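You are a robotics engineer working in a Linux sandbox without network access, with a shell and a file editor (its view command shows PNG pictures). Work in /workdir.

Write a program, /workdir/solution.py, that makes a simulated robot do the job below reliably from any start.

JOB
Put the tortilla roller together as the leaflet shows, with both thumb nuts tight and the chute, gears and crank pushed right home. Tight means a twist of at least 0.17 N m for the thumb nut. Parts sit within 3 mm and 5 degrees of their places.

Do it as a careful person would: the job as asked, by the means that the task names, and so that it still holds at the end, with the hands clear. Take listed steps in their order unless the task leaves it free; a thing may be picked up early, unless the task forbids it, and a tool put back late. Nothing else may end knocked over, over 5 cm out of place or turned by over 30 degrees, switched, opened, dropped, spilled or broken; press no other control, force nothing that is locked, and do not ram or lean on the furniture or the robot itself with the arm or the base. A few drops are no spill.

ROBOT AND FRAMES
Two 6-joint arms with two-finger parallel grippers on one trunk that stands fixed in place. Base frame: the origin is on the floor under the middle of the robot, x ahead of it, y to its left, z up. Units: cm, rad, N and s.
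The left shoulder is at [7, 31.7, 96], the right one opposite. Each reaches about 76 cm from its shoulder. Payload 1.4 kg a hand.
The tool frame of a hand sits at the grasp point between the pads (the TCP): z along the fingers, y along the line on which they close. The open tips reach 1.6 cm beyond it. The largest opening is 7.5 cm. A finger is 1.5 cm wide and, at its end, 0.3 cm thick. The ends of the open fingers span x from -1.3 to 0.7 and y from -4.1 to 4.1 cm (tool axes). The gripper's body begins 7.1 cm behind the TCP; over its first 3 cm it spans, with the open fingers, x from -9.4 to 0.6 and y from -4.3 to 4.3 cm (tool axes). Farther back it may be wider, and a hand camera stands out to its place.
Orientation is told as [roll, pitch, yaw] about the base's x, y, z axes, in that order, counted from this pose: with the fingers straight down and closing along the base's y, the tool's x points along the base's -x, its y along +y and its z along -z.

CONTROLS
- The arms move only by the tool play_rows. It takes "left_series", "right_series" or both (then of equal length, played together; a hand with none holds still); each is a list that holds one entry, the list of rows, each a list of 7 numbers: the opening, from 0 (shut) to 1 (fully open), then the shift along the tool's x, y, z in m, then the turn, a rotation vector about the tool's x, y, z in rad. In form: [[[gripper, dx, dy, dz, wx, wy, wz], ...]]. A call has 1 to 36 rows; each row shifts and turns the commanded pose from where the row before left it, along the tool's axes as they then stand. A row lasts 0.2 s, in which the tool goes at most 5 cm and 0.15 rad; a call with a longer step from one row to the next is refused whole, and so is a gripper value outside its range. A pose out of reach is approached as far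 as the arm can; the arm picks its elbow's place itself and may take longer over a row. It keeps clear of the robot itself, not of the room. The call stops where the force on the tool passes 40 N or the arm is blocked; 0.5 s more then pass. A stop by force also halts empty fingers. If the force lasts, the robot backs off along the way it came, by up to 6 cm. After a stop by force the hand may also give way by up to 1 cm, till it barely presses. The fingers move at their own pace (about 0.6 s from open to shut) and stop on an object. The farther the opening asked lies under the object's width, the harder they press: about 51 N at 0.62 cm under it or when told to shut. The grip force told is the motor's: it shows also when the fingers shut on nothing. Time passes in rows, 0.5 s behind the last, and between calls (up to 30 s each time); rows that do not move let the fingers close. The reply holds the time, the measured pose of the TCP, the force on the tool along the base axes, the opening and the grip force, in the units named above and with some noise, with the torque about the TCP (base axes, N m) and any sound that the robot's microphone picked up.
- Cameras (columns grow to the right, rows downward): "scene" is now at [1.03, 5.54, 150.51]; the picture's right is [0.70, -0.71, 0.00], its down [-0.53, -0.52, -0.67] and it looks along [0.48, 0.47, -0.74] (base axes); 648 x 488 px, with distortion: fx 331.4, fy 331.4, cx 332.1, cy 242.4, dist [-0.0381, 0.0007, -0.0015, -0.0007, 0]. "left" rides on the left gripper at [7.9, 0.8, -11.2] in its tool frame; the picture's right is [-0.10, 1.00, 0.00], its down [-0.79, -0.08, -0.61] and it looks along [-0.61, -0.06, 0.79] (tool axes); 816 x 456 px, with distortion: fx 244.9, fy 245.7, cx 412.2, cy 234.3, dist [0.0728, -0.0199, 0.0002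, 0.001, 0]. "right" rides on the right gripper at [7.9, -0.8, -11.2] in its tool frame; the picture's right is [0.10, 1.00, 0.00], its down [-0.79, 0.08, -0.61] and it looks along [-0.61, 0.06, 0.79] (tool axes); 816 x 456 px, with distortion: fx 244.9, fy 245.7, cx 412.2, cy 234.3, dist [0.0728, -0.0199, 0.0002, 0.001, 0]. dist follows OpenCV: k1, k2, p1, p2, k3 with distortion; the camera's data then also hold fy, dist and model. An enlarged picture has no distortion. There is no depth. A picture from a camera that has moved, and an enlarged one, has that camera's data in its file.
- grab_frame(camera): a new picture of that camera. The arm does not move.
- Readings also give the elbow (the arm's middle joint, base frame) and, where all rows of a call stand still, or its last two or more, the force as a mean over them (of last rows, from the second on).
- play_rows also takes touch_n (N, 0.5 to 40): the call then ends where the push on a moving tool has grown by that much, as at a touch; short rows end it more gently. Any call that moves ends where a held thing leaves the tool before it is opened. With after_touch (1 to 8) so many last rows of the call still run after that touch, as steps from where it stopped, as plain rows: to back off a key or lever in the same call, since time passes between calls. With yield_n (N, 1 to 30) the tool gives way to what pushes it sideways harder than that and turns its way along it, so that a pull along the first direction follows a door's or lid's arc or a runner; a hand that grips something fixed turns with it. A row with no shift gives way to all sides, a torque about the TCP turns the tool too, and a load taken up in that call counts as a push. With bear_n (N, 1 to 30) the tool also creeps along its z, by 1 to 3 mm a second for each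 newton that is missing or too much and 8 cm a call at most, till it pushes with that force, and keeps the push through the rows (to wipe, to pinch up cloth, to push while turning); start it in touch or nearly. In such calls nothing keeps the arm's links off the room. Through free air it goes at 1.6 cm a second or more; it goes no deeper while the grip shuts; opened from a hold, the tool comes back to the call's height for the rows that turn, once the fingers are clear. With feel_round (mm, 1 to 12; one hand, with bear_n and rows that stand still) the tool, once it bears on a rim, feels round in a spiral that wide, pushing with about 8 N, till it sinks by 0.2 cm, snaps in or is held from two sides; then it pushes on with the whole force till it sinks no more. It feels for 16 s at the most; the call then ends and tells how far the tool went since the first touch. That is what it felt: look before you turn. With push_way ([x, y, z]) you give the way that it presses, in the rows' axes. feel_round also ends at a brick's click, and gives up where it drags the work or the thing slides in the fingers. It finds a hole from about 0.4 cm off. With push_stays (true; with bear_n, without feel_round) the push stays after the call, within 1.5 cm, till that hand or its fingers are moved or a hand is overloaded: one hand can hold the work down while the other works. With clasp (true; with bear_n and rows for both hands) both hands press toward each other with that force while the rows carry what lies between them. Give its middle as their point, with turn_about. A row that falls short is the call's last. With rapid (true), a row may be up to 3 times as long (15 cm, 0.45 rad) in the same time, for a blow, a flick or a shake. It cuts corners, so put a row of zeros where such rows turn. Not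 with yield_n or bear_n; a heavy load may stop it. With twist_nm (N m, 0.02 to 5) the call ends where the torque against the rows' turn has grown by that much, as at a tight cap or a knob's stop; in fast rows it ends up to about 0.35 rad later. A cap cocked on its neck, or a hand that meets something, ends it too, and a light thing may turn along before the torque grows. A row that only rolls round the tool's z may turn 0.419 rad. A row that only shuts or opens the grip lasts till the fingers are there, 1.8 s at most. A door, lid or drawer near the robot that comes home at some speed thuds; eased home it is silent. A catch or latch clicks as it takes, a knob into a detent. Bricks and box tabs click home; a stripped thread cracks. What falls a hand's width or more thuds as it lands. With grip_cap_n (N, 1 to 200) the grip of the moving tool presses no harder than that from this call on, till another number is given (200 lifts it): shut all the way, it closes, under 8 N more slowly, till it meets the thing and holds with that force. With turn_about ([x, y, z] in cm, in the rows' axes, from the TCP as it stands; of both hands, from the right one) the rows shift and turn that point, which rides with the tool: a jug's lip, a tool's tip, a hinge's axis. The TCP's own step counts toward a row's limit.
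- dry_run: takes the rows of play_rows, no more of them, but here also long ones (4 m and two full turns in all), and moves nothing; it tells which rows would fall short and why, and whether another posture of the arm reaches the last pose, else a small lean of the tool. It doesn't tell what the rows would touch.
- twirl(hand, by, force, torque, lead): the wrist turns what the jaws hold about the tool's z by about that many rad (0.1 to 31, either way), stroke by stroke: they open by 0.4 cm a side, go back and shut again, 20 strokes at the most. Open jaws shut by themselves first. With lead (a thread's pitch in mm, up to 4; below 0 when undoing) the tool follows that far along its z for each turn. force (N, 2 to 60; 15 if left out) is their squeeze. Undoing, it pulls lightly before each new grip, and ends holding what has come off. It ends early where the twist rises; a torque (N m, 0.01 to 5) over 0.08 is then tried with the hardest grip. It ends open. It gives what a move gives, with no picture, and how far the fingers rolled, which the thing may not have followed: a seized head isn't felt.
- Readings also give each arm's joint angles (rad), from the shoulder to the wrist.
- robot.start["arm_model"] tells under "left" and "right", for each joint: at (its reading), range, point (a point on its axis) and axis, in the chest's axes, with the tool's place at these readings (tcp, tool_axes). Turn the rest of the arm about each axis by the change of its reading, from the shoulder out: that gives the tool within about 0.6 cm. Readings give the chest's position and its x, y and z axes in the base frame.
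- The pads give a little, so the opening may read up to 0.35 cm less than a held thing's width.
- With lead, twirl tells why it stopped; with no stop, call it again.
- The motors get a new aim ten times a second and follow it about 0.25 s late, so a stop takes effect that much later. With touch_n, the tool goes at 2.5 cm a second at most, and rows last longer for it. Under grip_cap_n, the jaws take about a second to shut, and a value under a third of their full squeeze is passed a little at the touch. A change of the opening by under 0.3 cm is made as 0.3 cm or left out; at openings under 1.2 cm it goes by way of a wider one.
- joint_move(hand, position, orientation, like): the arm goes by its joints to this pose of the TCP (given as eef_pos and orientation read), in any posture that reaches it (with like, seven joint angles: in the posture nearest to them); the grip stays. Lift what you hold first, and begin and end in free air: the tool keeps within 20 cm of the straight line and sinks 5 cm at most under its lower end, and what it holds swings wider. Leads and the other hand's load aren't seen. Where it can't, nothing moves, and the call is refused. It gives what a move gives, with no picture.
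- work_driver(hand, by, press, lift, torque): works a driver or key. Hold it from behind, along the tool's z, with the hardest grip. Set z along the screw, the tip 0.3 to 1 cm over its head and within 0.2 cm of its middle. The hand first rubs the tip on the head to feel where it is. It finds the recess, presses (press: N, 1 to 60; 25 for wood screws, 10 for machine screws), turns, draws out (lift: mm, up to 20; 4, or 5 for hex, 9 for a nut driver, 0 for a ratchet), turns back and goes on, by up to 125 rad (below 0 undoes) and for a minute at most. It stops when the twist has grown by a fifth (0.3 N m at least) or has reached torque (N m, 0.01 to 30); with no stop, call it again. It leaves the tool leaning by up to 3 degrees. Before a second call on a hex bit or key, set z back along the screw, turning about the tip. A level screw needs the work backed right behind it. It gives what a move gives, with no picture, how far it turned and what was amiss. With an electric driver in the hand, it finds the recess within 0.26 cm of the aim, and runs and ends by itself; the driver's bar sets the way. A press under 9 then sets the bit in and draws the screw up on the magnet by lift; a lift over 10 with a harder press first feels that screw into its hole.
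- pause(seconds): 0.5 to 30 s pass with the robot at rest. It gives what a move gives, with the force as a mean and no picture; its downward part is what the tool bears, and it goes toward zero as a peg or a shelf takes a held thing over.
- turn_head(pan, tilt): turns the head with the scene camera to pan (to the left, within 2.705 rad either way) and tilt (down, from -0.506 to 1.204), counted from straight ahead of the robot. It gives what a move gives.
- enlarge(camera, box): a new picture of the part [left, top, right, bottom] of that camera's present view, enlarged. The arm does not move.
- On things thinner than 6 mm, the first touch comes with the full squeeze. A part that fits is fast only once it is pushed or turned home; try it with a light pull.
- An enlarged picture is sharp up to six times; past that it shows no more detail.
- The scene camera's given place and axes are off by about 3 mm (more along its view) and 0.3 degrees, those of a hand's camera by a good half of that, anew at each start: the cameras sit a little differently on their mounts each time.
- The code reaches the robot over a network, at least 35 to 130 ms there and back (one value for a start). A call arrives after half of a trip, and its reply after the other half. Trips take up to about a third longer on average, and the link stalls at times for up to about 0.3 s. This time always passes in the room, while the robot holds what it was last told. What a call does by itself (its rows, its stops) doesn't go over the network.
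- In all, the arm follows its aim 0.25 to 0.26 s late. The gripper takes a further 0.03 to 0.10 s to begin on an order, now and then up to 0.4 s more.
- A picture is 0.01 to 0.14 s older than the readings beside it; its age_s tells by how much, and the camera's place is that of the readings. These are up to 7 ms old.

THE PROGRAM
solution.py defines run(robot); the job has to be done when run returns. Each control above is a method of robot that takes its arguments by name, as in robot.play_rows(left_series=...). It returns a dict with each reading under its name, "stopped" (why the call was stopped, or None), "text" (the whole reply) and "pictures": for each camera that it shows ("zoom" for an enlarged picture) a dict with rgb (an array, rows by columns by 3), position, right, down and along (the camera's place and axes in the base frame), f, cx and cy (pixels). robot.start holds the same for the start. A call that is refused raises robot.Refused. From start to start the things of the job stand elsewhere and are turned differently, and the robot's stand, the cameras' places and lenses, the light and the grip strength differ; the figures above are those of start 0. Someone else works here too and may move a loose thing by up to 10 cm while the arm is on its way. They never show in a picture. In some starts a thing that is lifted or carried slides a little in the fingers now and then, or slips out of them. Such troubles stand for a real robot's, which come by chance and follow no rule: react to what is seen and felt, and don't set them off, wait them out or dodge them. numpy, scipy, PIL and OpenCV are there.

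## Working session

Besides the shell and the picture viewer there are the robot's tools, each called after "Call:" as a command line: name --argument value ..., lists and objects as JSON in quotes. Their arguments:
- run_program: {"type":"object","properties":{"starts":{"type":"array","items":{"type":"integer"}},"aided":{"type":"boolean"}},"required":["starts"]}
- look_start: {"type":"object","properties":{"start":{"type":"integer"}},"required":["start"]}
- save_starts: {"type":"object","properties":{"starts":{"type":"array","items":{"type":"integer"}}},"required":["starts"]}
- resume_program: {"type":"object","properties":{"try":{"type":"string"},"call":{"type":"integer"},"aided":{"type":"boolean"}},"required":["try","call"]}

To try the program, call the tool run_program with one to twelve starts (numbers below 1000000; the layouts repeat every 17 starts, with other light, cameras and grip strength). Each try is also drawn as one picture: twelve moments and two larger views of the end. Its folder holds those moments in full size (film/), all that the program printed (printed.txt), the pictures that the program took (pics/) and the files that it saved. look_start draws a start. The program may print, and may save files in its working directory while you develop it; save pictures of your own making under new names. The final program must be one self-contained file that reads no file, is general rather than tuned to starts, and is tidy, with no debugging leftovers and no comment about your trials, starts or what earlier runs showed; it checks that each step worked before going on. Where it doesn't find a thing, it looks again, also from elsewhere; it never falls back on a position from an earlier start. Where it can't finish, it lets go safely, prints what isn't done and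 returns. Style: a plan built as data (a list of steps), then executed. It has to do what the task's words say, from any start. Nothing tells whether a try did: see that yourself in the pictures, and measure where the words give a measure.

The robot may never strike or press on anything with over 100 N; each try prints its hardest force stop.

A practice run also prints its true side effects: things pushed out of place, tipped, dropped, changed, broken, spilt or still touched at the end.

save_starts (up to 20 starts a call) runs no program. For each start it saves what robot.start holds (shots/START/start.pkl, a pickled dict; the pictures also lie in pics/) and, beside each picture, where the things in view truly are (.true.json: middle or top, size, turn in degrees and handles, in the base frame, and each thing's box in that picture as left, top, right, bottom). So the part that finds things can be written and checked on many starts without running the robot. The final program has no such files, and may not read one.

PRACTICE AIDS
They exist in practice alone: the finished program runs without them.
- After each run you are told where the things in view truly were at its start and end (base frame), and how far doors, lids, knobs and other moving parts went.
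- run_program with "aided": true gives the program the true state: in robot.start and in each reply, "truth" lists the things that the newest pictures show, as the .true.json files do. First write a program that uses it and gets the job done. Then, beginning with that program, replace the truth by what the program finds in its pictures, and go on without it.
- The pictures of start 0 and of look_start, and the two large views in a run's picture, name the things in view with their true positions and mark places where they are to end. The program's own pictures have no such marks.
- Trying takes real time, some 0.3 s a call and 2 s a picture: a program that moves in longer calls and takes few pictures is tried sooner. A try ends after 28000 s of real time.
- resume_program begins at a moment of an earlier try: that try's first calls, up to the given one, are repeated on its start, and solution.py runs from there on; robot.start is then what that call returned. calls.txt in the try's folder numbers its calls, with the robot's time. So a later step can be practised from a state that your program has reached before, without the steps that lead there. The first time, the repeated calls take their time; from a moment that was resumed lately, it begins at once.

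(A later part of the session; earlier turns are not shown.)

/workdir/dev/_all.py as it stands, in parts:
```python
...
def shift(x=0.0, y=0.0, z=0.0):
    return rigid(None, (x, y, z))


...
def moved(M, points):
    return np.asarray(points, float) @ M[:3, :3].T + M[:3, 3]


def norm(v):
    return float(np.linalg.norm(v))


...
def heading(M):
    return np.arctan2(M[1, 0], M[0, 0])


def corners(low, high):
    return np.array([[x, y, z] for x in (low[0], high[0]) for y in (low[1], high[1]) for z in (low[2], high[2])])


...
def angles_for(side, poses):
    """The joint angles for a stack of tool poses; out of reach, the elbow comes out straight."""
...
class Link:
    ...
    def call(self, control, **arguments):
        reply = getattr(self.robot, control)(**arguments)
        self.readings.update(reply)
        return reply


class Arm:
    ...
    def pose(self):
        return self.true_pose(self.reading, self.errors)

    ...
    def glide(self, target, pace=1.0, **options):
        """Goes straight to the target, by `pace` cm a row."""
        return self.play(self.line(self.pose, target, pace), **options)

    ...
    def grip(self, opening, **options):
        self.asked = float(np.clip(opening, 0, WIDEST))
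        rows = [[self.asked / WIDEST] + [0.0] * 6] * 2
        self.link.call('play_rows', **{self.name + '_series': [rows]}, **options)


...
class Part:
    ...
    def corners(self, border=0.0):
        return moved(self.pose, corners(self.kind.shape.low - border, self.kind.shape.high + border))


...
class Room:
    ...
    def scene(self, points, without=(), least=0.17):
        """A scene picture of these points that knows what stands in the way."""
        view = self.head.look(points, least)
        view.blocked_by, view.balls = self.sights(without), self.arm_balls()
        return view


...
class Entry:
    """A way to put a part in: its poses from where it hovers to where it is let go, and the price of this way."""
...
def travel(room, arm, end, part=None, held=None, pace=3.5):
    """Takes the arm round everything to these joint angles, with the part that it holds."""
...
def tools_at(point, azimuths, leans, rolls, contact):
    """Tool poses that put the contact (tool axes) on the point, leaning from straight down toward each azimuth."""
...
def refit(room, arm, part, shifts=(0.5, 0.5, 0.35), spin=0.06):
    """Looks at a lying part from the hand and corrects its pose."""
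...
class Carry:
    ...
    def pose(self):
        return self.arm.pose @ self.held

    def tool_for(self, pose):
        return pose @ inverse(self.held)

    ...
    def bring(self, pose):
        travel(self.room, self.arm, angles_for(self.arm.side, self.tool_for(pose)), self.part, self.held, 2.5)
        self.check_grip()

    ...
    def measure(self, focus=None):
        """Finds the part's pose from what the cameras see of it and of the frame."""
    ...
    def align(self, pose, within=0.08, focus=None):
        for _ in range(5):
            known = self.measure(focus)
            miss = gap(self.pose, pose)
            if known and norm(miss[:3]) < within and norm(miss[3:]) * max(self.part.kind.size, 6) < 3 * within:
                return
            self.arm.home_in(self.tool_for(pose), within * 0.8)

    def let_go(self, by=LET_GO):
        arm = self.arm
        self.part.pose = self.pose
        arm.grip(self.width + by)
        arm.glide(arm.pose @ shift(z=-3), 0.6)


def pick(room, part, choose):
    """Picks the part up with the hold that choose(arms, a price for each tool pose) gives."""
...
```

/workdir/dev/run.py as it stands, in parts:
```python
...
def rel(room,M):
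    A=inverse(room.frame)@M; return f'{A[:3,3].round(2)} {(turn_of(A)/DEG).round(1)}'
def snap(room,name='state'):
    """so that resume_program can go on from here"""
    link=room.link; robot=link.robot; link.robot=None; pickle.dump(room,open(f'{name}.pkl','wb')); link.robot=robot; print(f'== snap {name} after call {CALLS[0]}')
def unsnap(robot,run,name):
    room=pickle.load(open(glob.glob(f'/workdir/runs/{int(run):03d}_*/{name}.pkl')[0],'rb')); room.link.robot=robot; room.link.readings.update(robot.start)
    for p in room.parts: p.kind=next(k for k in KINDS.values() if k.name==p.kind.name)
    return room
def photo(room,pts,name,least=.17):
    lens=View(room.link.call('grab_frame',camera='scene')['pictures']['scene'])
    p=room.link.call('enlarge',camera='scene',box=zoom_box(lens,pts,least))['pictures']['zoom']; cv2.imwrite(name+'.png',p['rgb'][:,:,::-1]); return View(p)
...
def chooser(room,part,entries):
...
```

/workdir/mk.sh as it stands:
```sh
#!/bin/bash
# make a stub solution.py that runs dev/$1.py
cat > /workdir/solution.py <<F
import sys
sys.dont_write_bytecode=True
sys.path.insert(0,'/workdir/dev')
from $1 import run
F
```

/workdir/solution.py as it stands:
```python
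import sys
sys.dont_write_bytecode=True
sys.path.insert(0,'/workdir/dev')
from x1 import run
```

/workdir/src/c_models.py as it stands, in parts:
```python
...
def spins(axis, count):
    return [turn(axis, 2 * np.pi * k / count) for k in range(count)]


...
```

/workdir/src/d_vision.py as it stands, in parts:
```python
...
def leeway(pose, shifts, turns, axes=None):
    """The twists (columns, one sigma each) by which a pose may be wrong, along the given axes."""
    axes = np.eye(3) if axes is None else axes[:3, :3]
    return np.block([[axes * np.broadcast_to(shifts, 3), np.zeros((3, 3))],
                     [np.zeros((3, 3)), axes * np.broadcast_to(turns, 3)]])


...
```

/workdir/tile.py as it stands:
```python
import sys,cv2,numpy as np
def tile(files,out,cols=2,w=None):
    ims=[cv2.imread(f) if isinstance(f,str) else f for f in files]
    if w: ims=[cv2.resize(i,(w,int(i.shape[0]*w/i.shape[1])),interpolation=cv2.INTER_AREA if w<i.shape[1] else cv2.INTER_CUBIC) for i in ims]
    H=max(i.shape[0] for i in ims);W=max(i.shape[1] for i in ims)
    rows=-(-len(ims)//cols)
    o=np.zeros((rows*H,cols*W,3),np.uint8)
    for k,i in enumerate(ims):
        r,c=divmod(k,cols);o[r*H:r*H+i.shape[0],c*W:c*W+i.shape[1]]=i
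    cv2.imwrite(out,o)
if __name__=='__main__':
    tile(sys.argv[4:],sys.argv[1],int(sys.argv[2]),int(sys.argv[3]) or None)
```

```bash
cd /workdir; cat src/e_arm.py src/g_plan.py
```

```text
# ---------------------------------------------------------------- the arms

SIDES = {'left': 1, 'right': -1}
WIDEST = 7.5
UPPER_ARM, FOREARM, FOREARM_BEND, WRIST_LINK = 26.405, 25.22, 0.2397, 7.4
WRIST_TO_TCP = np.array([4.44, 0, 16.62])
JOINT_AXES = (2, 1, 1, 1, 0, 2)
JOINT_STEPS = ((2, 0, 0), (0, 0, UPPER_ARM), (-FOREARM * np.sin(FOREARM_BEND), 0, FOREARM * np.cos(FOREARM_BEND)),
               (0, 0, WRIST_LINK), (0, 0, 0), WRIST_TO_TCP)
LOWEST = np.array([-2.5, -1.536, FOREARM_BEND + 0.2, -1.536, -1.536, -2.059])
HIGHEST = np.array([2.5, 2.059, 3.054, 1.536, 1.536, 2.059])
JOINT_LEVERS = np.array([45, 45, 35, 22, 17, 12])
LINK_BALLS = ([(2, (0, 0, 0), 5.5), (3, (0, 0, 0), 5.2), (4, (0, 0, 0), 4.0), (4, (-5.5, 0, 0), 4.6)]
              + [(2, np.multiply(JOINT_STEPS[2], share), 4.8) for share in (0.25, 0.5, 0.75)])
LINK_RADII = np.array([ball[2] for ball in LINK_BALLS])


def links(side, angles):
    """The poses of the six links and of the tool, for a stack of joint angles."""
    angles = np.asarray(angles, float)
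    M, poses = shift(6, 30 * side, 96), []
    for k, axis in enumerate(JOINT_AXES):
        a, b = (axis + 1) % 3, (axis + 2) % 3
        joint = np.tile(np.eye(4), angles.shape[:-1] + (1, 1))
        joint[..., a, a] = joint[..., b, b] = np.cos(angles[..., k])
        joint[..., b, a], joint[..., a, b] = np.sin(angles[..., k]), -np.sin(angles[..., k])
        poses.append(M @ joint)
        M = poses[-1] @ shift(*JOINT_STEPS[k])
    return poses + [M]


def angles_for(side, poses):
    """The joint angles for a stack of tool poses; out of reach, the elbow comes out straight."""
    R = poses[..., :3, :3]
    wrist = poses[..., :3, 3] - R @ WRIST_TO_TCP - [6, 30 * side, 96]
    swing = np.arctan2(wrist[..., 1], wrist[..., 0])
    cos, sin = np.cos(swing)[..., None], np.sin(swing)[..., None]
    outward, across = cos * R[..., 0, :] + sin * R[..., 1, :], cos * R[..., 1, :] - sin * R[..., 0, :]
    pitch = np.arctan2(outward[..., 2], R[..., 2, 2]) % (2 * np.pi)
    reach = np.hypot(wrist[..., 0], wrist[..., 1]) - 2 - WRIST_LINK * np.sin(pitch)
    height = wrist[..., 2] - WRIST_LINK * np.cos(pitch)
    fold = np.arccos(np.clip((reach ** 2 + height ** 2 - UPPER_ARM ** 2 - FOREARM ** 2) / (2 * UPPER_ARM * FOREARM), -1, 1))
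    shoulder = np.arctan2(reach, height) - np.arctan2(FOREARM * np.sin(fold), UPPER_ARM + FOREARM * np.cos(fold))
    return np.stack([swing, shoulder, fold + FOREARM_BEND, pitch - shoulder - fold - FOREARM_BEND,
                     np.arcsin(np.clip(-across[..., 2], -1, 1)), np.arctan2(across[..., 0], across[..., 1])], -1)


def eased(count):
    """Shares of a way, from its first step to its end, that start and stop gently."""
    pace = np.minimum(np.minimum(np.arange(1, count + 1), np.arange(count, 0, -1)), 3)
    return np.cumsum(pace) / pace.sum()


def zoom_box(view, points, least):
    pixels = view.project(points)
    low, high = np.clip(pixels.min(0), 0, view.size), np.clip(pixels.max(0), 0, view.size)
    half = view.size / 2 * np.clip(((high - low) / view.size).max(), least, 1)
    middle = np.clip((low + high) / 2, half, view.size - half)
    return [int(round(v)) for v in (*(middle - half), *(middle + half))]


class Link:
    """The robot's controls, and its newest readings."""

    def __init__(self, robot):
        self.robot, self.readings = robot, dict(robot.start)

    def call(self, control, **arguments):
        reply = getattr(self.robot, control)(**arguments)
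        self.readings.update(reply)
        return reply


class Arm:
    """One arm, steered by where its hand truly is. The errors of its readings are learnt from its camera's views
    of the frame: those of its stand, of its joints' zeros, their sag, and their play, which moving renews."""

    STAND, ZEROS, SAG, PLAY, WOBBLE = slice(0, 6), slice(6, 12), slice(12, 14), slice(14, 20), slice(20, 26)
    SIZES = np.array([0.3, 0.3, 0.2, 0.003, 0.003, 0.005, 0.015, 0.035, 0.035, 0.035, 0.035, 0.05, 0.008, 0.008]
                     + [0.0015, 0.003, 0.003, 0.004, 0.006, 0.008] + [0.03] * 3 + [0.001] * 3)
    BACKLASH = 0.0021

    def __init__(self, link, name):
        self.link, self.name, self.side = link, name, SIDES[name]
        self.errors, self.spread = np.zeros(len(self.SIZES)), np.diag(self.SIZES ** 2)
        self.lens = View(link.robot.start['pictures'][name])
        self.mount = inverse(self.reading) @ self.lens.pose
        self.asked, self.lag = self.opening, 0.0

    def told(self, what):
        return self.link.readings[f'{self.name}_{what}']

    @property
    def reading(self):
        return rigid(Rotation.from_euler('xyz', self.told('orientation')).as_matrix() * [-1, 1, -1], self.told('eef_pos'))

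    @property
    def opening(self):
        return self.told('opening')

    @property
    def force(self):
        return np.array(self.told('wrist_force'), float)

    @property
    def pose(self):
        return self.true_pose(self.reading, self.errors)

    @property
    def angles(self):
        return angles_for(self.side, self.pose)

    def true_pose(self, reading, errors):
        angles = angles_for(self.side, reading)
        upper, lower = np.sin(angles[1]), np.sin(angles[1] + angles[2] - FOREARM_BEND)
        angles = angles + errors[self.ZEROS] + errors[self.PLAY]
        angles[:3] += [self.lag, *errors[self.SAG] * [upper + lower - 1.5, lower - 1]]
        return nudge(errors[self.STAND], (50, 0, TABLE)) @ links(self.side, angles)[-1] @ nudge(errors[self.WOBBLE])

    def reading_for(self, pose):
        reading = pose
        for _ in range(4):
            reading = reading @ inverse(self.true_pose(reading, self.errors)) @ pose
        return reading

    def slack(self, angles):
        """How far the joints stay from their limits."""
        read = angles - self.errors[self.ZEROS]
        return np.minimum(read - LOWEST, HIGHEST - read).min(-1)

    def balls(self, angles, opening):
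        """Centres and radii of the balls that fill the hand and the forearm, for a stack of joint angles."""
        poses = links(self.side, angles)
        hand = HAND[:, :3] + np.multiply.outer(np.multiply.outer(opening, HAND[:, 4] / 2), Y)
        hand = hand @ np.swapaxes(poses[-1][..., :3, :3], -1, -2) + poses[-1][..., None, :3, 3]
        rest = np.stack([poses[k][..., :3, :] @ np.append(point, 1) for k, point, _ in LINK_BALLS], -2)
        return np.concatenate([hand, rest], -2), np.concatenate([HAND[:, 3], LINK_RADII])

    def solids(self):
        centres, radii = self.balls(self.angles, self.opening)
        hand = [box((-9.5, -6.5, -15), (0.7, 6.5, FINGER_END), self.pose), box((0, -2.5, -14.5), (10.5, 2.5, -10), self.pose)]
        return hand + [rod(r, -r, r, at=shift(*c)) for c, r in zip(centres[len(HAND):], radii[len(HAND):])]

    # ---- seeing

    def look(self, points, least=0.17):
        camera = self.pose @ self.mount
        self.lens.pose = camera
        picture = self.link.call('enlarge', camera=self.name, box=zoom_box(self.lens, points, least))['pictures']['zoom']
        return View(picture, camera, [(hand_shape(self.opening), self.pose)])

    def check_mount(self):
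        """Finds how the camera sits, from the fingers that it sees."""
        fingers = hand_shape(self.opening, with_body=False)
        view = self.look(moved(self.pose, corners((-3, -5.5, -5), (1, 5.5, 3))))
        view.pose, view.blocked_by = self.mount, []
        fit = Fit(fingers, np.eye(4), [view], leeway(np.eye(4), 0.18, 0.003))
        if fit.match > 0.4:
            self.mount = inverse(fit.pose) @ self.mount

    def camera_rates(self, errors, pivot):
        """How the camera's pose changes, as a twist about the pivot, with each error."""
        reading = self.reading
        back = inverse(self.true_pose(reading, errors))
        changes = [self.true_pose(reading, errors + step) @ back for step in np.diag(self.SIZES) * 0.01]
        return np.array([np.concatenate([moved(M, pivot) - pivot, turn_of(M)]) for M in changes]).T / (self.SIZES * 0.01)

    def doubt(self, pivot):
        rates = self.camera_rates(self.errors, pivot)
        return np.linalg.cholesky(rates @ self.spread @ rates.T)

    def learn(self, pose, spread, pivot):
        """Takes in a measured pose of the tool, whose own errors are twists about the pivot."""
        errors = self.errors
        for _ in range(3):
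            rates = self.camera_rates(errors, pivot)
            M = pose @ inverse(self.true_pose(self.reading, errors))
            miss = np.concatenate([moved(M, pivot) - pivot, turn_of(M)]) + rates @ (errors - self.errors)
            gain = self.spread @ rates.T @ np.linalg.inv(rates @ self.spread @ rates.T + spread)
            errors = self.errors + gain @ miss
        self.errors, self.spread = errors, self.spread - gain @ rates @ self.spread
        self.spread = (self.spread + self.spread.T) / 2

    def forget(self, travel):
        keep = np.ones(len(self.SIZES))
        keep[self.PLAY] = np.exp(-travel / 0.3 - travel.max() / 1.5)
        keep[self.WOBBLE] = 0.7 * np.exp(-travel.max() / 0.1)
        self.errors = self.errors * keep
        self.spread = self.spread * np.outer(keep, keep) + np.diag((1 - keep ** 2) * self.SIZES ** 2)

    # ---- moving

    def play(self, poses, openings=None, **options):
        """Plays one row for each of these true poses; returns why it stopped early, if it did."""
        openings = [self.asked] * len(poses) if openings is None else openings
        angles = angles_for(self.side, np.array([self.pose, *poses]))
        self.forget(np.abs(np.diff(angles, axis=0)).sum(0))
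        targets, rows, swing = [self.reading], [], angles[0, 0]
        for pose, next_swing in zip(poses, angles[1:, 0]):
            if abs(next_swing - swing) > 0.0008:
                self.lag, swing = -self.BACKLASH * np.sign(next_swing - swing), next_swing
            targets.append(self.reading_for(pose))
        for start, end, opening in zip(targets, targets[1:], openings):
            step = inverse(start) @ end
            count = int(max(norm(step[:3, 3]) / 4.9, norm(turn_of(step)) / 0.147)) + 1
            for k in range(count):
                part = inverse(between(start, end, k / count)) @ between(start, end, (k + 1) / count)
                rows.append([float(np.clip(opening / WIDEST, 0, 1)), *map(float, part[:3, 3] / 100), *map(float, turn_of(part))])
        for first in range(0, len(rows), 36):
            self.asked = rows[first:first + 36][-1][0] * WIDEST
            stopped = self.link.call('play_rows', **{self.name + '_series': [rows[first:first + 36]]}, **options)['stopped']
            if stopped:
                return stopped
        overshoot = angles_for(self.side, self.reading)[0] - angles_for(self.side, targets[-1])[0]
        if overshoot * self.lag > 0:
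            self.lag = np.clip(self.lag - overshoot / 2, -self.BACKLASH, self.BACKLASH)
        return None

    def line(self, start, end, pace):
        twist = gap(start, end)
        count = int(np.ceil(max(norm(twist[:3]) / pace, norm(twist[3:]) / min(pace / 15, 0.12), 0.1)))
        return [between(start, end, share) for share in eased(count + 2 * (count > 2))]

    def glide(self, target, pace=1.0, **options):
        """Goes straight to the target, by `pace` cm a row."""
        return self.play(self.line(self.pose, target, pace), **options)

    def home_in(self, target, within=0.07, tries=3, **options):
        """Goes to the target and makes up for what the joints' friction holds back."""
        for _ in range(tries):
            miss = gap(self.pose, target)
            if norm(miss[:3]) < within and norm(miss[3:]) < within / 6:
                break
            stopped = self.glide(target, **options)
            if stopped:
                return stopped
        return None

    def follow(self, corners_, pace=3.5):
        """Goes through these joint angles."""
        fine = np.concatenate([np.linspace(a, b, 40) for a, b in zip(corners_, corners_[1:])])
        tools = links(self.side, fine)[-1]
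        shifts = np.linalg.norm(np.diff(tools[:, :3, 3], axis=0), axis=1) / pace
        turns = np.linalg.norm(np.diff(tools[:, :3, :3], axis=0), axis=(1, 2)) / np.sqrt(2) / 0.13
        marks = np.append(0, np.cumsum(np.maximum(shifts, turns) + 1e-9))
        steps = eased(int(marks[-1]) + 3) * marks[-1]
        return self.play(links(self.side, np.stack([np.interp(steps, marks, column) for column in fine.T], 1))[-1])

    def grip(self, opening, **options):
        self.asked = float(np.clip(opening, 0, WIDEST))
        rows = [[self.asked / WIDEST] + [0.0] * 6] * 2
        self.link.call('play_rows', **{self.name + '_series': [rows]}, **options)


class Head:
    """The scene camera, turned toward the work."""

    def __init__(self, link):
        self.link, self.correction = link, np.eye(4)
        self.lens = View(link.robot.start['pictures']['scene'])

    def face(self, point):
        way = point - self.lens.pose[:3, 3]
        self.link.call('turn_head', pan=float(np.arctan2(way[1], way[0])), tilt=float(min(np.arctan2(-way[2], norm(way[:2])), 1.2)))
        self.lens, self.correction = View(self.link.call('grab_frame', camera='scene')['pictures']['scene']), np.eye(4)

    def correct(self, motion):
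        self.correction, self.lens.pose = motion @ self.correction, motion @ self.lens.pose

    def look(self, points, least=0.17):
        picture = self.link.call('enlarge', camera='scene', box=zoom_box(self.lens, points, least))['pictures']['zoom']
        return View(picture, self.correction @ camera_pose(picture))


# ---------------------------------------------------------------- choosing an arm and a hold

HOVER, REACH_IN, LET_GO = 4.0, 1.2, 0.7
DOWNWARD = np.diag([-1.0, 1, -1])


class Entry:
    """A way to put a part in: its poses from where it hovers to where it is let go, and the price of this way."""

    def __init__(self, poses, cost=0.0, **notes):
        self.poses, self.cost, self.notes = poses, cost, notes


class Hold:
    def __init__(self, arm, grip, width, cost, entry=None):
        self.arm, self.grip, self.width, self.cost, self.entry = arm, grip, width, cost, entry


def support(part, pose):
    bottom = moved(pose, part.kind.skin)[:, 2].min()
    return box((-15, -15, -2), (15, 15, 0), shift(*pose[:2, 3], bottom))


def strain(arm, tools):
    """Joint angles for tool poses (holds, then moments), and a price that rises near the joints' limits."""
    angles = angles_for(arm.side, tools)
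    slack = arm.slack(angles).min(-1)
    return angles, np.where(slack > 0.05, 0.12 / np.maximum(slack, 0.05), np.inf)


def squeeze(gaps):
    return np.where(gaps > 0.04, 0.25 / (np.maximum(gaps, 0) + 0.12), np.inf)


def pick_costs(room, arm, part, pose):
    """The price of each of the kind's grips on the part at this pose."""
    kind = part.kind
    tools = pose @ kind.grips
    angles, costs = strain(arm, np.stack([tools, tools @ shift(z=-1.5), tools @ shift(z=-HOVER), shift(z=1.5) @ tools], 1))
    costs += kind.costs + np.where(tools[:, 2, 2] < 0.1, 0, np.inf)
    open_to = np.flatnonzero(np.isfinite(costs))
    if len(open_to):
        obstacles = room.obstacles(arm, [part], placed(kind.solids, pose) + [support(part, pose)])
        gaps = clearance(arm, angles[open_to, :3], kind.widths[open_to, None] + REACH_IN, obstacles)
        costs[open_to] += squeeze(gaps.min(1))
    return costs


def best_hold(room, arm, part, costs, entries, most=500):
    """The cheapest grip and entry for this arm, given what each grip costs at the start."""
    kind, usable, options = part.kind, np.flatnonzero(np.isfinite(costs)), []
    for entry in entries if len(usable) else ():
        tools = np.array(entry.poses) @ kind.grips[usable, None]
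        angles, prices = strain(arm, np.concatenate([tools, tools[:, -1:], tools[:, -1:] @ shift(z=-1.5), tools[:, -1:] @ shift(z=-3)], 1))
        prices += costs[usable] + entry.cost + np.where(tools[:, -1, 2, 2] < 0.1, 0, np.inf)
        options += [(prices[k], usable[k], entry, angles[k]) for k in np.flatnonzero(np.isfinite(prices))]
    options.sort(key=lambda option: option[0])
    obstacles, best = room.obstacles(arm, [part]), None
    for first in range(0, len(options), most):
        if best and best.cost < options[first][0] + 0.3:
            break
        prices, grips_, ways, angles = zip(*options[first:first + most])
        angles = np.array(angles)
        openings = kind.widths[list(grips_), None] + LET_GO * (np.arange(angles.shape[1]) >= angles.shape[1] - 3)
        prices = prices + squeeze(clearance(arm, angles[:, -3], openings[:, -3], obstacles))
        left = np.flatnonzero(np.isfinite(prices))
        if len(left):
            prices[left] += 0.5 * squeeze(clearance(arm, angles[left], openings[left], obstacles).min(1))
        k = np.argmin(prices)
        if np.isfinite(prices[k]) and (best is None or prices[k] < best.cost):
            best = Hold(arm, kind.grips[grips_[k]], kind.widths[grips_[k]], prices[k], ways[k])
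    return best


def cheapest(holds):
    return min((hold for hold in holds if hold), key=lambda hold: hold.cost, default=None)


def viewpoints(room, arm, target, distances, gap_wanted):
    """Joint angles from which the hand's camera sees the target just past the fingers, and where the camera then is."""
    bearing = np.arctan2(target[1] - 30 * arm.side, target[0] - 6)
    turns = np.array([(bearing + swing, -lean, roll) for swing in np.arange(-3, 4) * 0.4 for lean in np.arange(0, 1.5, 0.2)
                      for roll in np.arange(-4, 5) * 0.4])
    axes = Rotation.from_euler('ZYZ', turns).as_matrix() @ DOWNWARD
    tools = np.tile(np.eye(4), (len(distances), len(axes), 1, 1))
    tools[..., :3, :3] = axes
    for k, distance in enumerate(distances):
        tools[k, :, :3, 3] = target - axes @ (arm.mount[:3, 3] + distance * np.array([-0.33, 0, 0.944]))
    angles = angles_for(arm.side, tools.reshape(-1, 4, 4))
    angles = angles[arm.slack(angles) > 0.15]
    angles = angles[clearance(arm, angles, WIDEST, room.obstacles(arm), far=gap_wanted + 1) > gap_wanted] if len(angles) else angles
    return angles, (links(arm.side, angles)[-1] @ arm.mount)[:, :3, 3]
```

```bash
cd /workdir; cat src/i_hands.py dev/lib.py fits.sh
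```

```text
# ---------------------------------------------------------------- handling parts

FRAME_BOX = corners((-9, -8, 3), (9, 8, 14))
FIT_FLOOR = np.diag(np.array([0.012] * 3 + [0.0006] * 3) ** 2)


def travel(room, arm, end, part=None, held=None, pace=3.5):
    """Takes the arm round everything to these joint angles, with the part that it holds."""
    load = None if part is None else moved(held, part.kind.skin)
    way = route(arm, arm.angles, end, max(arm.opening, arm.asked), room.obstacles(arm, [part]), load)
    if way is None:
        raise Trouble(f'the {arm.name} arm finds no free way')
    stopped = arm.follow(way, pace)
    if stopped:
        raise Trouble(f'the {arm.name} arm was stopped: {stopped}')


def sight(room, arm, points=None, without=(), more=()):
    """Looks at the frame, and so learns where the hand truly is. Returns the view, or None if the frame isn't made out."""
    view = arm.look(moved(room.frame, FRAME_BOX) if points is None else points)
    view.blocked_by += room.sights(without) + list(more)
    pivot = moved(room.frame, (0, 0, 8))
    fit = Fit(FRAME, room.frame, [view], 1.5 * arm.doubt(pivot), pivot=pivot, most=1200)
    if fit.match < 0.5 or fit.count < 120:
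        return None
    arm.learn(room.frame @ inverse(fit.pose) @ arm.pose, fit.spread + FIT_FLOOR, pivot)
    view.pose, view.blocked_by = arm.pose @ arm.mount, [(hand_shape(arm.opening), arm.pose)]
    return view


def tools_at(point, azimuths, leans, rolls, contact):
    """Tool poses that put the contact (tool axes) on the point, leaning from straight down toward each azimuth."""
    turns = np.array([(azimuth, -lean, roll) for azimuth in azimuths for lean in leans for roll in rolls])
    tools = np.tile(np.eye(4), (len(turns), 1, 1))
    tools[:, :3, :3] = Rotation.from_euler('ZYZ', turns).as_matrix() @ DOWNWARD
    tools[:, :3, 3] = point - tools[:, :3, :3] @ contact
    return tools, turns


def calibrate(room, arm):
    """Shows the frame to the hand's camera in a few unlike postures."""
    arm.check_mount()
    seen = []
    for _ in range(7):
        options = viewpoints(room, arm, moved(room.frame, (0, 0, 7)), (32, 40) if not seen else (28, 34), 6 if not seen else 4)[0]
        if not len(options):
            return False
        price = np.linalg.norm((options - arm.angles) * JOINT_LEVERS, axis=1) / 60 + 0.1 / arm.slack(options)
        for angles in seen:
            price += 4 * np.exp(-np.linalg.norm((options - angles) * [2, 2, 2, 1.5, 1.5, 0.8], axis=1))
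        travel(room, arm, options[np.argmin(price)])
        if sight(room, arm):
            seen.append(arm.angles)
        if len(seen) == 4:
            return True
    return False


def refit(room, arm, part, shifts=(0.5, 0.5, 0.35), spin=0.06):
    """Looks at a lying part from the hand and corrects its pose."""
    view = arm.look(part.corners(1.0 + shifts[0]))
    view.blocked_by += room.sights([part]) + [(FRAME, room.frame)]
    doubt = leeway(part.pose, shifts, (0.008, 0.008, spin))
    if part.kind.axle is not None:
        doubt = np.column_stack([doubt, np.append(np.zeros(3), part.pose[:3, :3] @ part.kind.axle * 0.05)])
    fit = Fit(part.kind.shape, part.pose, [view], doubt)
    if fit.match < 0.45 or fit.count < 60:
        raise Trouble(f'the {part.kind.name} is not where it was')
    part.pose = fit.pose


class Carry:
    """A part in a hand."""

    def __init__(self, room, part, hold):
        self.room, self.part, self.arm, self.width = room, part, hold.arm, hold.width
        self.held = inverse(hold.grip)

    @property
    def pose(self):
        return self.arm.pose @ self.held

    def tool_for(self, pose):
        return pose @ inverse(self.held)

    def check_grip(self):
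        if not self.width - 0.45 < self.arm.opening < self.width + 0.35 or self.arm.opening < 0.03:
            raise Trouble(f'the {self.part.kind.name} is not between the fingers')

    def inspect(self, view=None, slip=0.12):
        """Finds how the part lies in the hand."""
        self.check_grip()
        self.part.pose = self.pose
        view = view or self.arm.look(self.part.corners(1.0))
        view.blocked_by = view.blocked_by[:1] + self.room.sights([self.part]) + [(FRAME, self.room.frame)]
        tool = self.arm.pose
        for scale in (1, 4):
            doubt = leeway(tool, np.array([slip, 0.04, slip]) * scale, np.array([0.015, 0.04, 0.015]) * scale, tool)
            fit = Fit(self.part.kind.shape, self.pose, [view], doubt, pivot=moved(tool, (0, 0, 1)))
            if fit.match > 0.55:
                self.held, self.part.pose = inverse(tool) @ fit.pose, fit.pose
                return
        raise Trouble(f'the {self.part.kind.name} has slipped')

    def bring(self, pose):
        travel(self.room, self.arm, angles_for(self.arm.side, self.tool_for(pose)), self.part, self.held, 2.5)
        self.check_grip()

    def watch(self):
        """Looks at the part with the scene camera, and so learns where the hand is."""
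        view = self.room.scene(self.part.corners(1.0), [self.part])
        view.blocked_by.append((FRAME, self.room.frame))
        pivot = self.part.centre
        fit = Fit(self.part.kind.shape, self.pose, [view], 2 * self.arm.doubt(pivot), pivot=pivot)
        if fit.match < 0.55 or fit.count < 120:
            return False
        self.arm.learn(self.tool_for(fit.pose), fit.spread + 9 * FIT_FLOOR, pivot)
        return True

    def measure(self, focus=None):
        """Finds the part's pose from what the cameras see of it and of the frame."""
        self.part.pose = self.pose
        points = np.vstack([self.part.corners(0.5), moved(self.room.frame, FRAME_BOX) if focus is None else focus])
        view = sight(self.room, self.arm, points, [self.part], [(self.part.kind.shape, self.pose)])
        self.inspect(view)
        known = (self.part.kind.size > 12 and self.watch()) or view is not None
        self.part.pose = self.pose
        return known

    def align(self, pose, within=0.08, focus=None):
        for _ in range(5):
            known = self.measure(focus)
            miss = gap(self.pose, pose)
            if known and norm(miss[:3]) < within and norm(miss[3:]) * max(self.part.kind.size, 6) < 3 * within:
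                return
            self.arm.home_in(self.tool_for(pose), within * 0.8)

    def let_go(self, by=LET_GO):
        arm = self.arm
        self.part.pose = self.pose
        arm.grip(self.width + by)
        arm.glide(arm.pose @ shift(z=-3), 0.6)


def pick(room, part, choose):
    """Picks the part up with the hold that choose(arms, a price for each tool pose) gives."""
    hold = choose(room.arms, None)
    arm = hold.arm
    arm.asked = min(hold.width + 3, WIDEST)
    travel(room, arm, angles_for(arm.side, part.pose @ hold.grip @ shift(z=-HOVER)))
    refit(room, arm, part)
    hold = choose([arm], arm.pose @ shift(z=HOVER))
    arm.asked = hold.width + REACH_IN
    arm.glide(part.pose @ hold.grip @ shift(z=-2))
    refit(room, arm, part, (0.15, 0.15, 0.15), 0.02)
    target = part.pose @ hold.grip
    arm.home_in(target @ shift(z=-1.5), 0.1, 1)
    arm.home_in(target, 0.08, 2, pace=0.5)
    arm.grip(0)
    carry = Carry(room, part, hold)
    carry.check_grip()
    arm.glide(shift(z=1.5) @ arm.pose, 0.5)
    carry.inspect(slip=0.2)
    return carry, hold.entry
import glob,sys,os
_src=''.join(open(f).read() for f in sorted(glob.glob('/workdir/src/[a-y]_*.py')))
exec(compile(_src,'/workdir/dev/_all.py','exec'))
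open('/workdir/dev/_all.py','w').write(_src)
import pickle,time
sys.path.insert(0,'/workdir')
from tile import tile
def load(n): return pickle.load(open(glob.glob(f'/workdir/runs/{int(n):03d}_*/log.pkl')[0],'rb'))
np.set_printoptions(precision=3,suppress=True,linewidth=170)
def draw(view,things,s=1,txt='',im=None,most=3000):
    if im is None:
        im=(255*(view.rgb[:,:,::-1]/255.)**0.8).astype(np.uint8)
        im=cv2.resize(im,None,fx=s,fy=s,interpolation=cv2.INTER_CUBIC)
    for sh,P in things:
        o=Outline(sh,P,view,most)
        if len(o.points)==0: continue
        o.search(3); _,sure=o.pull(np.zeros(len(o.points)),0.8)
        for p,u in zip(o.pixels,sure):
            cv2.circle(im,tuple(np.round(((p+.5)*s-.5)*8).astype(int)),4,(255,0,0) if u>.5 else (0,0,255),-1,cv2.LINE_AA,3)
    cv2.putText(im,txt,(5,18),0,.55,(255,0,255),2)
    return im
def show(ims,cols=2,w=None,name='v'): tile(ims,f'/workdir/pics/{name}.png',cols,w)
def ortho(view,P,origin,u,v,ur,vr,s=50):
    us=np.arange(ur[0],ur[1],1/s); vs=np.arange(vr[1],vr[0],-1/s)
    pts=np.array(origin)+us[None,:,None]*np.array(u)+vs[:,None,None]*np.array(v)
    im=cv2.remap(view.rgb[:,:,::-1],np.float32(view.project(moved(P,pts))),None,cv2.INTER_CUBIC)
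    im=np.clip((im.astype(float)-20)*1.25,0,255).astype(np.uint8)
    for a in range(int(np.ceil(ur[0])),int(ur[1])+1):
        cv2.putText(im,str(a),(int((a-ur[0])*s)-5,12),0,.4,(255,0,255),1)
        for b in range(int(np.ceil(vr[0])),int(vr[1])+1): cv2.circle(im,(int((a-ur[0])*s),int((vr[1]-b)*s)),2,(0,0,255),-1)
    for b in range(int(np.ceil(vr[0])),int(vr[1])+1): cv2.putText(im,str(b),(2,int((vr[1]-b)*s)+4),0,.4,(255,0,255),1)
    return im
#!/bin/bash
# fits.sh RUN cols width idx...
d=$(ls -d /workdir/runs/$(printf %03d $1)_*); c=$2; w=$3; shift 3; f=""
for i in "$@"; do if [[ $i =~ ^[0-9]+$ ]]; then f="$f $d/fits/$(printf %03d $i).jpg"; else f="$f $d/$i"; fi; done
python /workdir/tile.py /workdir/pics/v.png $c $w $f
```

```bash
cd /workdir; tail -5 runs/010_start1/calls.txt; sed -n 50,58p runs/010_start1/calls.txt | cut -c1-150; tail -30 runs/010_start1/printed.txt | cut -c1-220
cat > dev/x3.py <<'E'
from run import *
@guarded
def run(robot):
    room=unsnap(robot,10,'chute'); F=room.frame; part=room.parts[0]
    a=min(room.arms,key=lambda a:norm(a.pose[:3,3]-F[:3,3])); print(a.name,rel(room,a.pose))
    a.grip(0)
    T=tools_at(moved(part.pose,(0,-5.5,.95)),[heading(F)+np.pi/2],[55*DEG],[0],np.array([.6,0,1.55]))[0][0]
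    travel(room,a,angles_for(a.side,T@shift(z=-3))); a.glide(T,.5); VERB[0]=1
    for k in range(18):
        a.glide(shift(*F[:3,1]*.5-Z*.03)@a.pose,.25)
        if k%2 or k>8: 
            v=room.scene(part.corners(2),[part]); v.blocked_by.append((FRAME,F)); part.pose=Fit(CHUTE.shape,part.pose,[v],leeway(F,(.1,1,.05),.01,F)).pose; print(rel(room,part.pose))
        if norm(a.force)>30: break
    a.glide(a.pose@shift(z=-4),1); snap(room,'chute2')
E
./mk.sh x3
```

```text
55 82.5 s play_rows
56 85.1 s play_rows
57 86.7 s play_rows
58 88.3 s play_rows
59 88.4 s enlarge
50 75.7 s enlarge
51 77.0 s play_rows
52 79.2 s play_rows
53 79.3 s enlarge
54 80.7 s play_rows
55 82.5 s play_rows
56 85.1 s play_rows
57 86.7 s play_rows
58 88.3 s play_rows
   call47 right {'touch_n': 12} p=[43.77, 1.54, 80.17] f=[-3.4, -4.1, -0.9] tq=[-0.09, 0.01, -0.04] o=0.23 g=58.4  
   call48 right {'touch_n': 8} p=[43.69, 1.58, 78.79] f=[0.3, 0.0, -0.4] tq=[-0.1, 0.07, -0.04] o=0.23 g=57.8  
   fit#24 frame m=0.84 n=122 d=[-0.06  0.07  0.02] [-0.1 -0.1  0.1] 0.1s
   fit#25 chute m=0.83 n=446 d=[-0.01 -0.    0.  ] [-0. -0. -0.] 0.0s
   fit#26 chute m=0.87 n=266 d=[0.01 0.02 0.  ] [-0.   0.   0.1] 0.0s
[ 0.04 -6.49  1.29] [-0.  -0.1  0.1]
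   call51 right {} p=[43.99, 1.81, 78.89] f=[1.6, 0.9, 0.1] tq=[-0.03, 0.05, -0.04] o=1.04 g=0.1  
   call52 right {} p=[42.5, 2.03, 81.31] f=[2.2, 1.3, -1.3] tq=[0.01, 0.03, 0.01] o=1.04 g=0.1  
   fit#27 chute m=0.84 n=468 d=[ 0.    0.06 -0.02] [ 0.3 -0.1  0.1] 0.1s
[-0.03 -6.48  1.26] [0.1 0.2 0.2]
== snap chute after call 53
   call54 right {} p=[42.44, 1.97, 81.34] f=[2.0, 2.0, -1.5] tq=[0.0, 0.01, -0.01] o=0.0 g=39.3  
   call55 right {} p=[39.13, 8.23, 79.76] f=[1.1, 0.0, 0.7] tq=[-0.04, 0.05, 0.02] o=0.0 g=39.7  
   call56 right {} p=[41.74, 8.15, 77.81] f=[-2.5, -2.5, 4.4] tq=[-0.04, 0.01, 0.04] o=0.0 g=39.9  
   call57 right {} p=[42.36, 8.21, 77.88] f=[-1.8, -0.9, 2.1] tq=[-0.01, -0.05, -0.01] o=0.0 g=39.8  
   call58 right {} p=[42.8, 8.23, 77.95] f=[-1.5, -1.2, 1.9] tq=[0.01, 0.0, -0.01] o=0.0 g=39.7  
Traceback (most recent call last):
  File "/workdir/dev/run.py", line 44, in run
    try: f(robot)
         ~^^^^^^^
  File "/workdir/dev/x1.py", line 19, in run
    v=room.scene(part.corners(2),[part]); v.blocked_by.append((FRAME,F)); part.pose=Fit(CHUTE,part.pose,[v],leeway(F,(.1,1,.05),.01,F)).pose; print(rel(room,part.pose))
                                                                                    ~~~^^^^^^^^^^^^^^^^^^^^^^^^^^^^^^^^^^^^^^^^^^^^^^^^
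  File "/workdir/dev/run.py", line 7, in fit_logged
    t=time.process_time(); _fit(self,shape,guess,views,doubt,*a,**k); t=time.process_time()-t
                           ~~~~^^^^^^^^^^^^^^^^^^^^^^^^^^^^^^^^^^^^^
  File "/workdir/dev/_all.py", line 588, in __init__
    self.pivot = moved(guess, (shape.low + shape.high) / 2) if pivot is None else pivot
                               ^^^^^^^^^
AttributeError: 'Kind' object has no attribute 'low'
```

Call:
resume_program --try "010_start1" --call 53 --aided true

```text
start 1: the program ran to its end; ended at 114 s after 29 calls; force stops 0; side effects: none; picture: runs/011_start1/film.png
truly, at the start (base frame, cm): tortilla chute middle [59.4, -10.7, 76.9], turned -92.0 degrees; plain roller middle [64.6, 35.9, 76.8], turned -87.0 degrees; forming roller middle [57.4, 35.1, 76.8], turned -87.0 degrees; bearing bar middle [69.0, 6.9, 75.0], turned -161.0 degrees; bearing bar middle [36.7, 12.9, 75.0], turned -118.0 degrees; roller gear middle [47.0, 42.5, 76.8], turned -55.0 degrees; roller gear middle [36.5, 26.2, 76.0], turned -37.0 degrees; roller crank middle [38.6, -25.3, 75.1], turned -92.0 degrees; dough hopper middle [54.3, -29.0, 77.9], turned -119.0 degrees; thumb nut middle [37.8, 6.0, 74.8], turned -88.0 degrees; thumb nut middle [41.1, -8.3, 74.8], turned 109.0 degrees; drying board middle [57.2, 35.3, 74.7], turned -87.0 degrees
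truly, at the end (base frame, cm): tortilla chute middle [53.4, 8.1, 78.1], turned -90.0 degrees; plain roller middle [64.6, 35.9, 76.8], turned -87.0 degrees; forming roller middle [57.4, 35.1, 76.8], turned -87.0 degrees; bearing bar middle [69.0, 6.9, 75.0], turned -161.0 degrees; bearing bar middle [36.7, 12.9, 75.0], turned -118.0 degrees; roller gear middle [47.0, 42.5, 76.8], turned -55.0 degrees; roller gear middle [36.5, 26.2, 76.0], turned -37.0 degrees; roller crank middle [38.6, -25.3, 75.1], turned -92.0 degrees; dough hopper middle [54.3, -29.0, 77.9], turned -119.0 degrees; thumb nut middle [37.8, 6.0, 74.8], turned -88.0 degrees; thumb nut middle [41.1, -8.3, 74.8], turned 109.0 degrees; drying board middle [57.2, 35.3, 74.7], turned -87.0 degrees; tortilla roller leaflet middle [85.2, 12.1, 87.3], turned -93.0 degrees
=0.0 g=39.0  
   fit#1 chute m=0.88 n=212 d=[0.78 0.03 0.03] [ 0.1 -0.  -0.6] 0.1s
[-0.07 -5.7   1.3 ] [ 0.2  0.3 -0.4]
   call7 right {} p=[43.53, 8.3, 77.99] f=[-1.8, -1.8, 2.4] tq=[0.0, -0.04, -0.03] o=0.0 g=39.8  
   call8 right {} p=[44.1, 8.33, 78.0] f=[-4.2, -3.1, 4.8] tq=[0.05, 0.01, 0.0] o=0.0 g=40.0  
   fit#2 chute m=0.89 n=220 d=[1.01 0.05 0.01] [ 0.   0.1 -0.3] 0.1s
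[-0.12 -4.69  1.31] [ 0.1  0.3 -0.7]
   call10 right {} p=[44.53, 8.34, 78.02] f=[-1.5, -0.9, 3.5] tq=[-0.03, -0.04, -0.05] o=0.0 g=39.8  
   call11 right {} p=[45.15, 8.34, 78.04] f=[-2.7, -1.5, 3.5] tq=[-0.04, -0.01, -0.02] o=0.0 g=39.9  
   fit#3 chute m=0.88 n=222 d=[0.88 0.03 0.  ] [0. 0. 0.] 0.1s
[-0.15 -3.81  1.31] [ 0.1  0.3 -0.7]
   call13 right {} p=[45.65, 8.34, 78.06] f=[-3.5, -2.0, 4.0] tq=[-0.02, -0.02, 0.0] o=0.0 g=39.7  
   call14 right {} p=[46.31, 8.36, 78.08] f=[-3.1, -0.3, 4.5] tq=[-0.02, 0.01, -0.02] o=0.0 g=39.8  
   fit#4 chute m=0.88 n=216 d=[1.01 0.   0.01] [-0.1 -0.   0.3] 0.1s
[-0.14 -2.8   1.32] [ 0.1  0.2 -0.4]
   call16 right {} p=[46.78, 8.43, 78.09] f=[-2.2, -1.4, 3.5] tq=[0.07, -0.06, -0.06] o=0.0 g=39.8  
   call17 right {} p=[47.43, 8.41, 78.12] f=[-2.7, -1.9, 5.1] tq=[-0.04, -0.03, -0.01] o=0.0 g=39.6  
   fit#5 chute m=0.79 n=189 d=[-0.97 -0.31  0.27] [ 0.6 -3.6  0.9] 0.1s
[ 0.13 -3.59  1.59] [3.6 0.8 0.5]
   call19 right {} p=[47.98, 8.45, 78.12] f=[-2.6, -1.1, 3.4] tq=[0.0, -0.05, -0.02] o=0.0 g=39.4  
   fit#6 chute m=0.85 n=172 d=[-0.31 -0.    0.09] [-0.3 -1.3 -0.3] 0.1s
[ 0.15 -3.84  1.69] [4.9 0.5 0.2]
   call21 right {} p=[48.2, 8.42, 78.11] f=[-5.2, 1.8, 6.5] tq=[0.0, -0.03, -0.03] o=0.0 g=39.6  
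   fit#7 chute m=0.85 n=161 d=[-0.11  0.01  0.04] [-0.1 -0.6 -0.1] 0.1s
[ 0.15 -3.92  1.73] [5.5 0.3 0.1]
   call23 right {} p=[48.38, 8.34, 78.07] f=[-11.2, -2.3, 11.4] tq=[-0.07, 0.0, -0.03] o=0.0 g=39.5  
   fit#8 chute m=0.84 n=149 d=[-0.03  0.01  0.02] [-0.  -0.3 -0. ] 0.1s
[ 0.15 -3.93  1.76] [5.8 0.3 0.1]
   call25 right {} p=[48.8, 8.33, 78.13] f=[-13.4, -2.3, 14.1] tq=[-0.12, 0.07, -0.03] o=0.0 g=39.2  
   fit#9 chute m=0.81 n=143 d=[-0.03 -0.01  0.02] [ 0.1 -0.2  0.1] 0.1s
[ 0.15 -3.96  1.78] [6.1 0.4 0.2]
   call27 right {} p=[49.0, 8.23, 78.09] f=[-27.4, -7.8, 18.1] tq=[0.8, -1.28, 0.29] o=0.0 g=39.9  
   fit#10 chute m=0.76 n=142 d=[-0.03 -0.    0.02] [ 0.2 -0.3  0.2] 0.1s
[ 0.14 -3.97  1.8 ] [6.3 0.6 0.4]
   call29 right {} p=[46.61, 7.74, 79.38] f=[0.7, 0.6, -0.4] tq=[0.04, -0.02, 0.02] o=0.0 g=39.5  
== snap chute2 after call 29
```

```bash
cd /workdir; ./fits.sh 11 3 520 4 5 6 8 9 10; cat shots/1/pics/000_scene.true.json | head -c 2500; ls runs/011_start1 runs/011_start1/film
```

```text
{"time_s": 0.0, "things": [{"name": "tortilla chute", "centre": [59.4, -10.7, 76.9], "size": [13.4, 14.5, 5.8], "yaw": -92.0, "tilt": 0, "foot_top_z": [74.0, 79.8], "box": [362, 187, 376, 235]}, {"name": "plain roller", "centre": [64.6, 35.9, 76.8], "size": [20.6, 4.0, 4.0], "yaw": -87.0, "tilt": 6, "foot_top_z": [74.6, 79.0], "box": [204, 183, 231, 197]}, {"name": "forming roller", "centre": [57.4, 35.1, 76.8], "size": [21.6, 4.0, 4.0], "yaw": -87.0, "tilt": 6, "foot_top_z": [74.6, 79.0], "box": [198, 201, 227, 215]}, {"name": "bearing bar", "centre": [69.0, 6.9, 75.0], "size": [1.8, 8.0, 2.0], "yaw": -161.0, "tilt": 0, "foot_top_z": [74.0, 76.0], "box": [317, 182, 343, 194]}, {"name": "bearing bar", "centre": [36.7, 12.9, 75.0], "size": [1.8, 8.0, 2.0], "yaw": -118.0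, "tilt": 0, "foot_top_z": [74.0, 76.0], "box": [286, 264, 309, 292]}, {"name": "roller gear", "centre": [47.0, 42.5, 76.8], "size": [1.6, 4.0, 4.0], "yaw": -55.0, "tilt": 0, "foot_top_z": [74.8, 78.8], "box": [192, 227, 206, 244]}, {"name": "roller gear", "centre": [36.5, 26.2, 76.0], "size": [1.6, 4.0, 4.0], "yaw": -37.0, "tilt": 0, "foot_top_z": [74.0, 78.0], "box": [239, 266, 255, 282]}, {"name": "roller crank", "centre": [38.6, -25.3, 75.1], "size": [6.6, 2.2, 8.8], "yaw": -92.0, "tilt": 90, "foot_top_z": [74.0, 76.2], "box": [428, 265, 454, 297]}, {"name": "dough hopper", "centre": [54.3, -29.0, 77.9], "size": [12.8, 12.8, 7.8], "yaw": -119.0, "tilt": 0, "foot_top_z": [74.0, 81.8], "box": [425, 201, 480, 261]}, {"name": "thumb nut", "centre": [37.8, 6.0, 74.8], "size": [2.3, 2.3, 1.6], "yaw": -88.0, "tilt": 0, "foot_top_z": [74.0, 75.6], "box": [320, 271, 329, 282]}, {"name": "thumb nut", "centre": [41.1, -8.3, 74.8], "size": [2.3, 2.3, 1.6], "yaw": 109.0, "tilt": 0, "foot_top_z": [74.0, 75.6], "box": [373, 264, 382, 274]}, {"name": "drying board", "centre": [57.2, 35.3, 74.7], "size": [23.0, 20.4, 1.4], "yaw": -87.0, "tilt": 0, "foot_top_z": [74.0, 75.4], "box": [189, 191, 269, 243]}]}runs/011_start1:
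calls.txt
chute2.pkl
film
film.png
fits
learn.pkl
pics
printed.txt
solution.py

runs/011_start1/film:
00_0s.png
01_12s.png
02_27s.png
03_34s.png
04_47s.png
05_58s.png
06_70s.png
07_81s.png
08_92s.png
09_97s.png
10_108s.png
11_114s.png
```

View /workdir/pics/v.png

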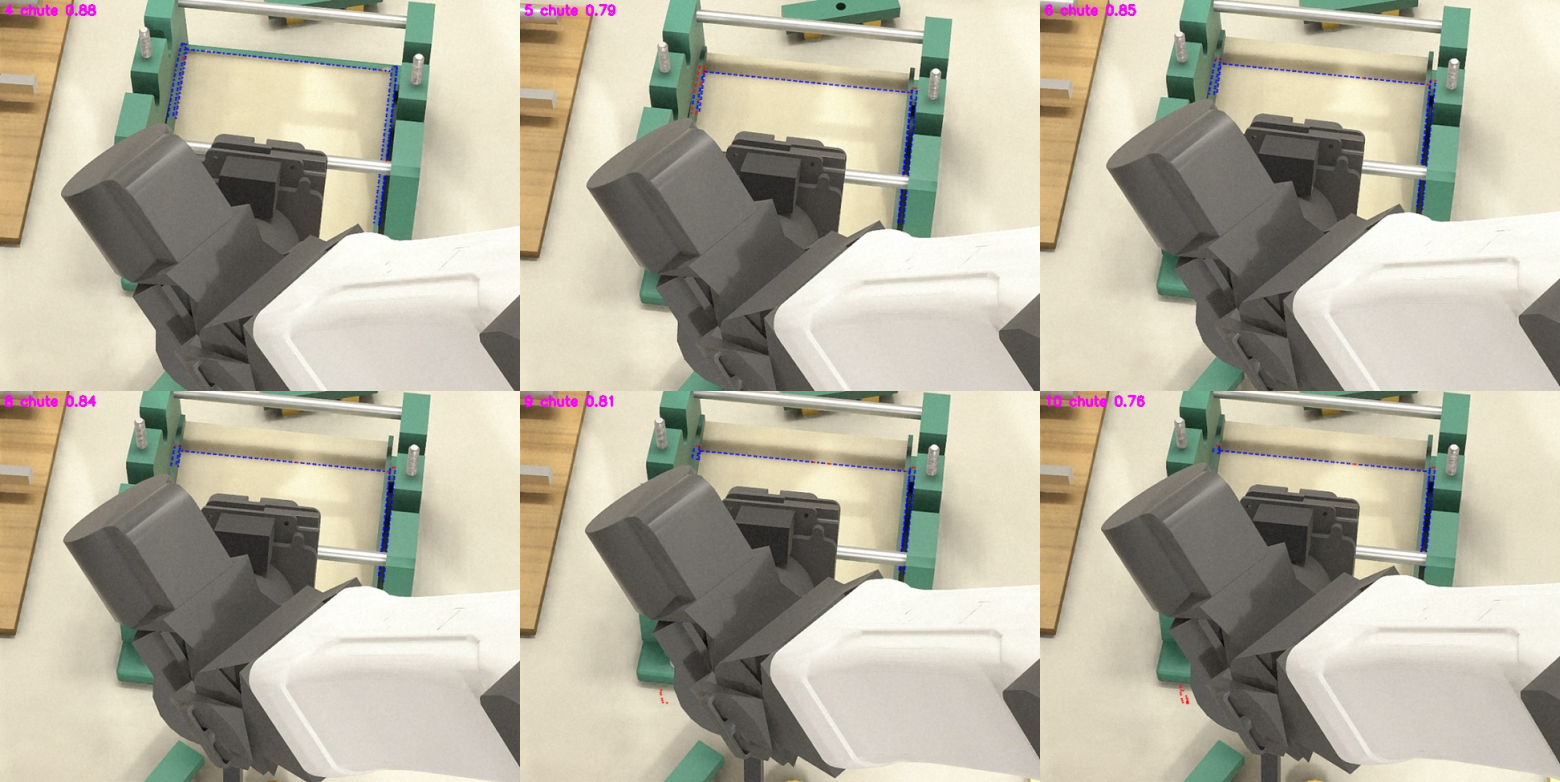

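View /workdir/runs/011_start1/film.png

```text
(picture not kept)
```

```bash
cd /workdir; cat >> dev/run.py <<'E'
def truth(room,name,near=None):
    """true middle (base frame) of a thing in the newest pictures"""
    ts=[t for t in room.link.readings.get('truth',[]) if t['name']==name]
    return [(t['centre'],t['yaw'],t['tilt']) for t in ts]
def park(room,*arms):
    for a in arms or room.arms: travel(room,a,room.home[a.name])
E
cat > dev/x4.py <<'E'
from run import *
@guarded
def run(robot):
    room=unsnap(robot,11,'chute2'); F=room.frame; room.parts[0].pose=F@shift(0,-1.1,BASE_TOP)
    park(room)
    for part,y in ((room.parts[1],AXLE_Y),(room.parts[2],-AXLE_Y)):
        entries=[Entry([F@shift(0,y,z)@M for z in(13.9,12.4,AXLE_HEIGHT+drop)],drop*1.5,drop=drop) for drop in(0,.4,.8,1.2,1.6) for M in spins(X,36)]
        VERB[0]=0
        c,e=pick(room,part,chooser(room,part,entries)); a=c.arm
        print(a.link.call('pause',seconds=.6)[a.name+'_mean force'])
        c.bring(e.poses[0]); c.align(e.poses[0],.08); print(rel(room,c.pose)); VERB[0]=1
        a.glide(c.tool_for(e.poses[1]),.4,touch_n=10); c.measure(); print(rel(room,c.pose))
        a.glide(c.tool_for(e.poses[2]),.4,touch_n=10); c.measure(); print(rel(room,c.pose)); c.let_go(.5)
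        part.pose=shift(z=TABLE+AXLE_HEIGHT-part.pose[2,3])@part.pose
        refit(room,a,part,(.2,.2,.3),.02); print(rel(room,part.pose))
        snap(room,part.kind.name.split()[0])
    park(room); photo(room,moved(F,FRAME_BOX*1.4),'end'); snap(room,'rollers')
E
./mk.sh x4
```

```text
(no output)
```

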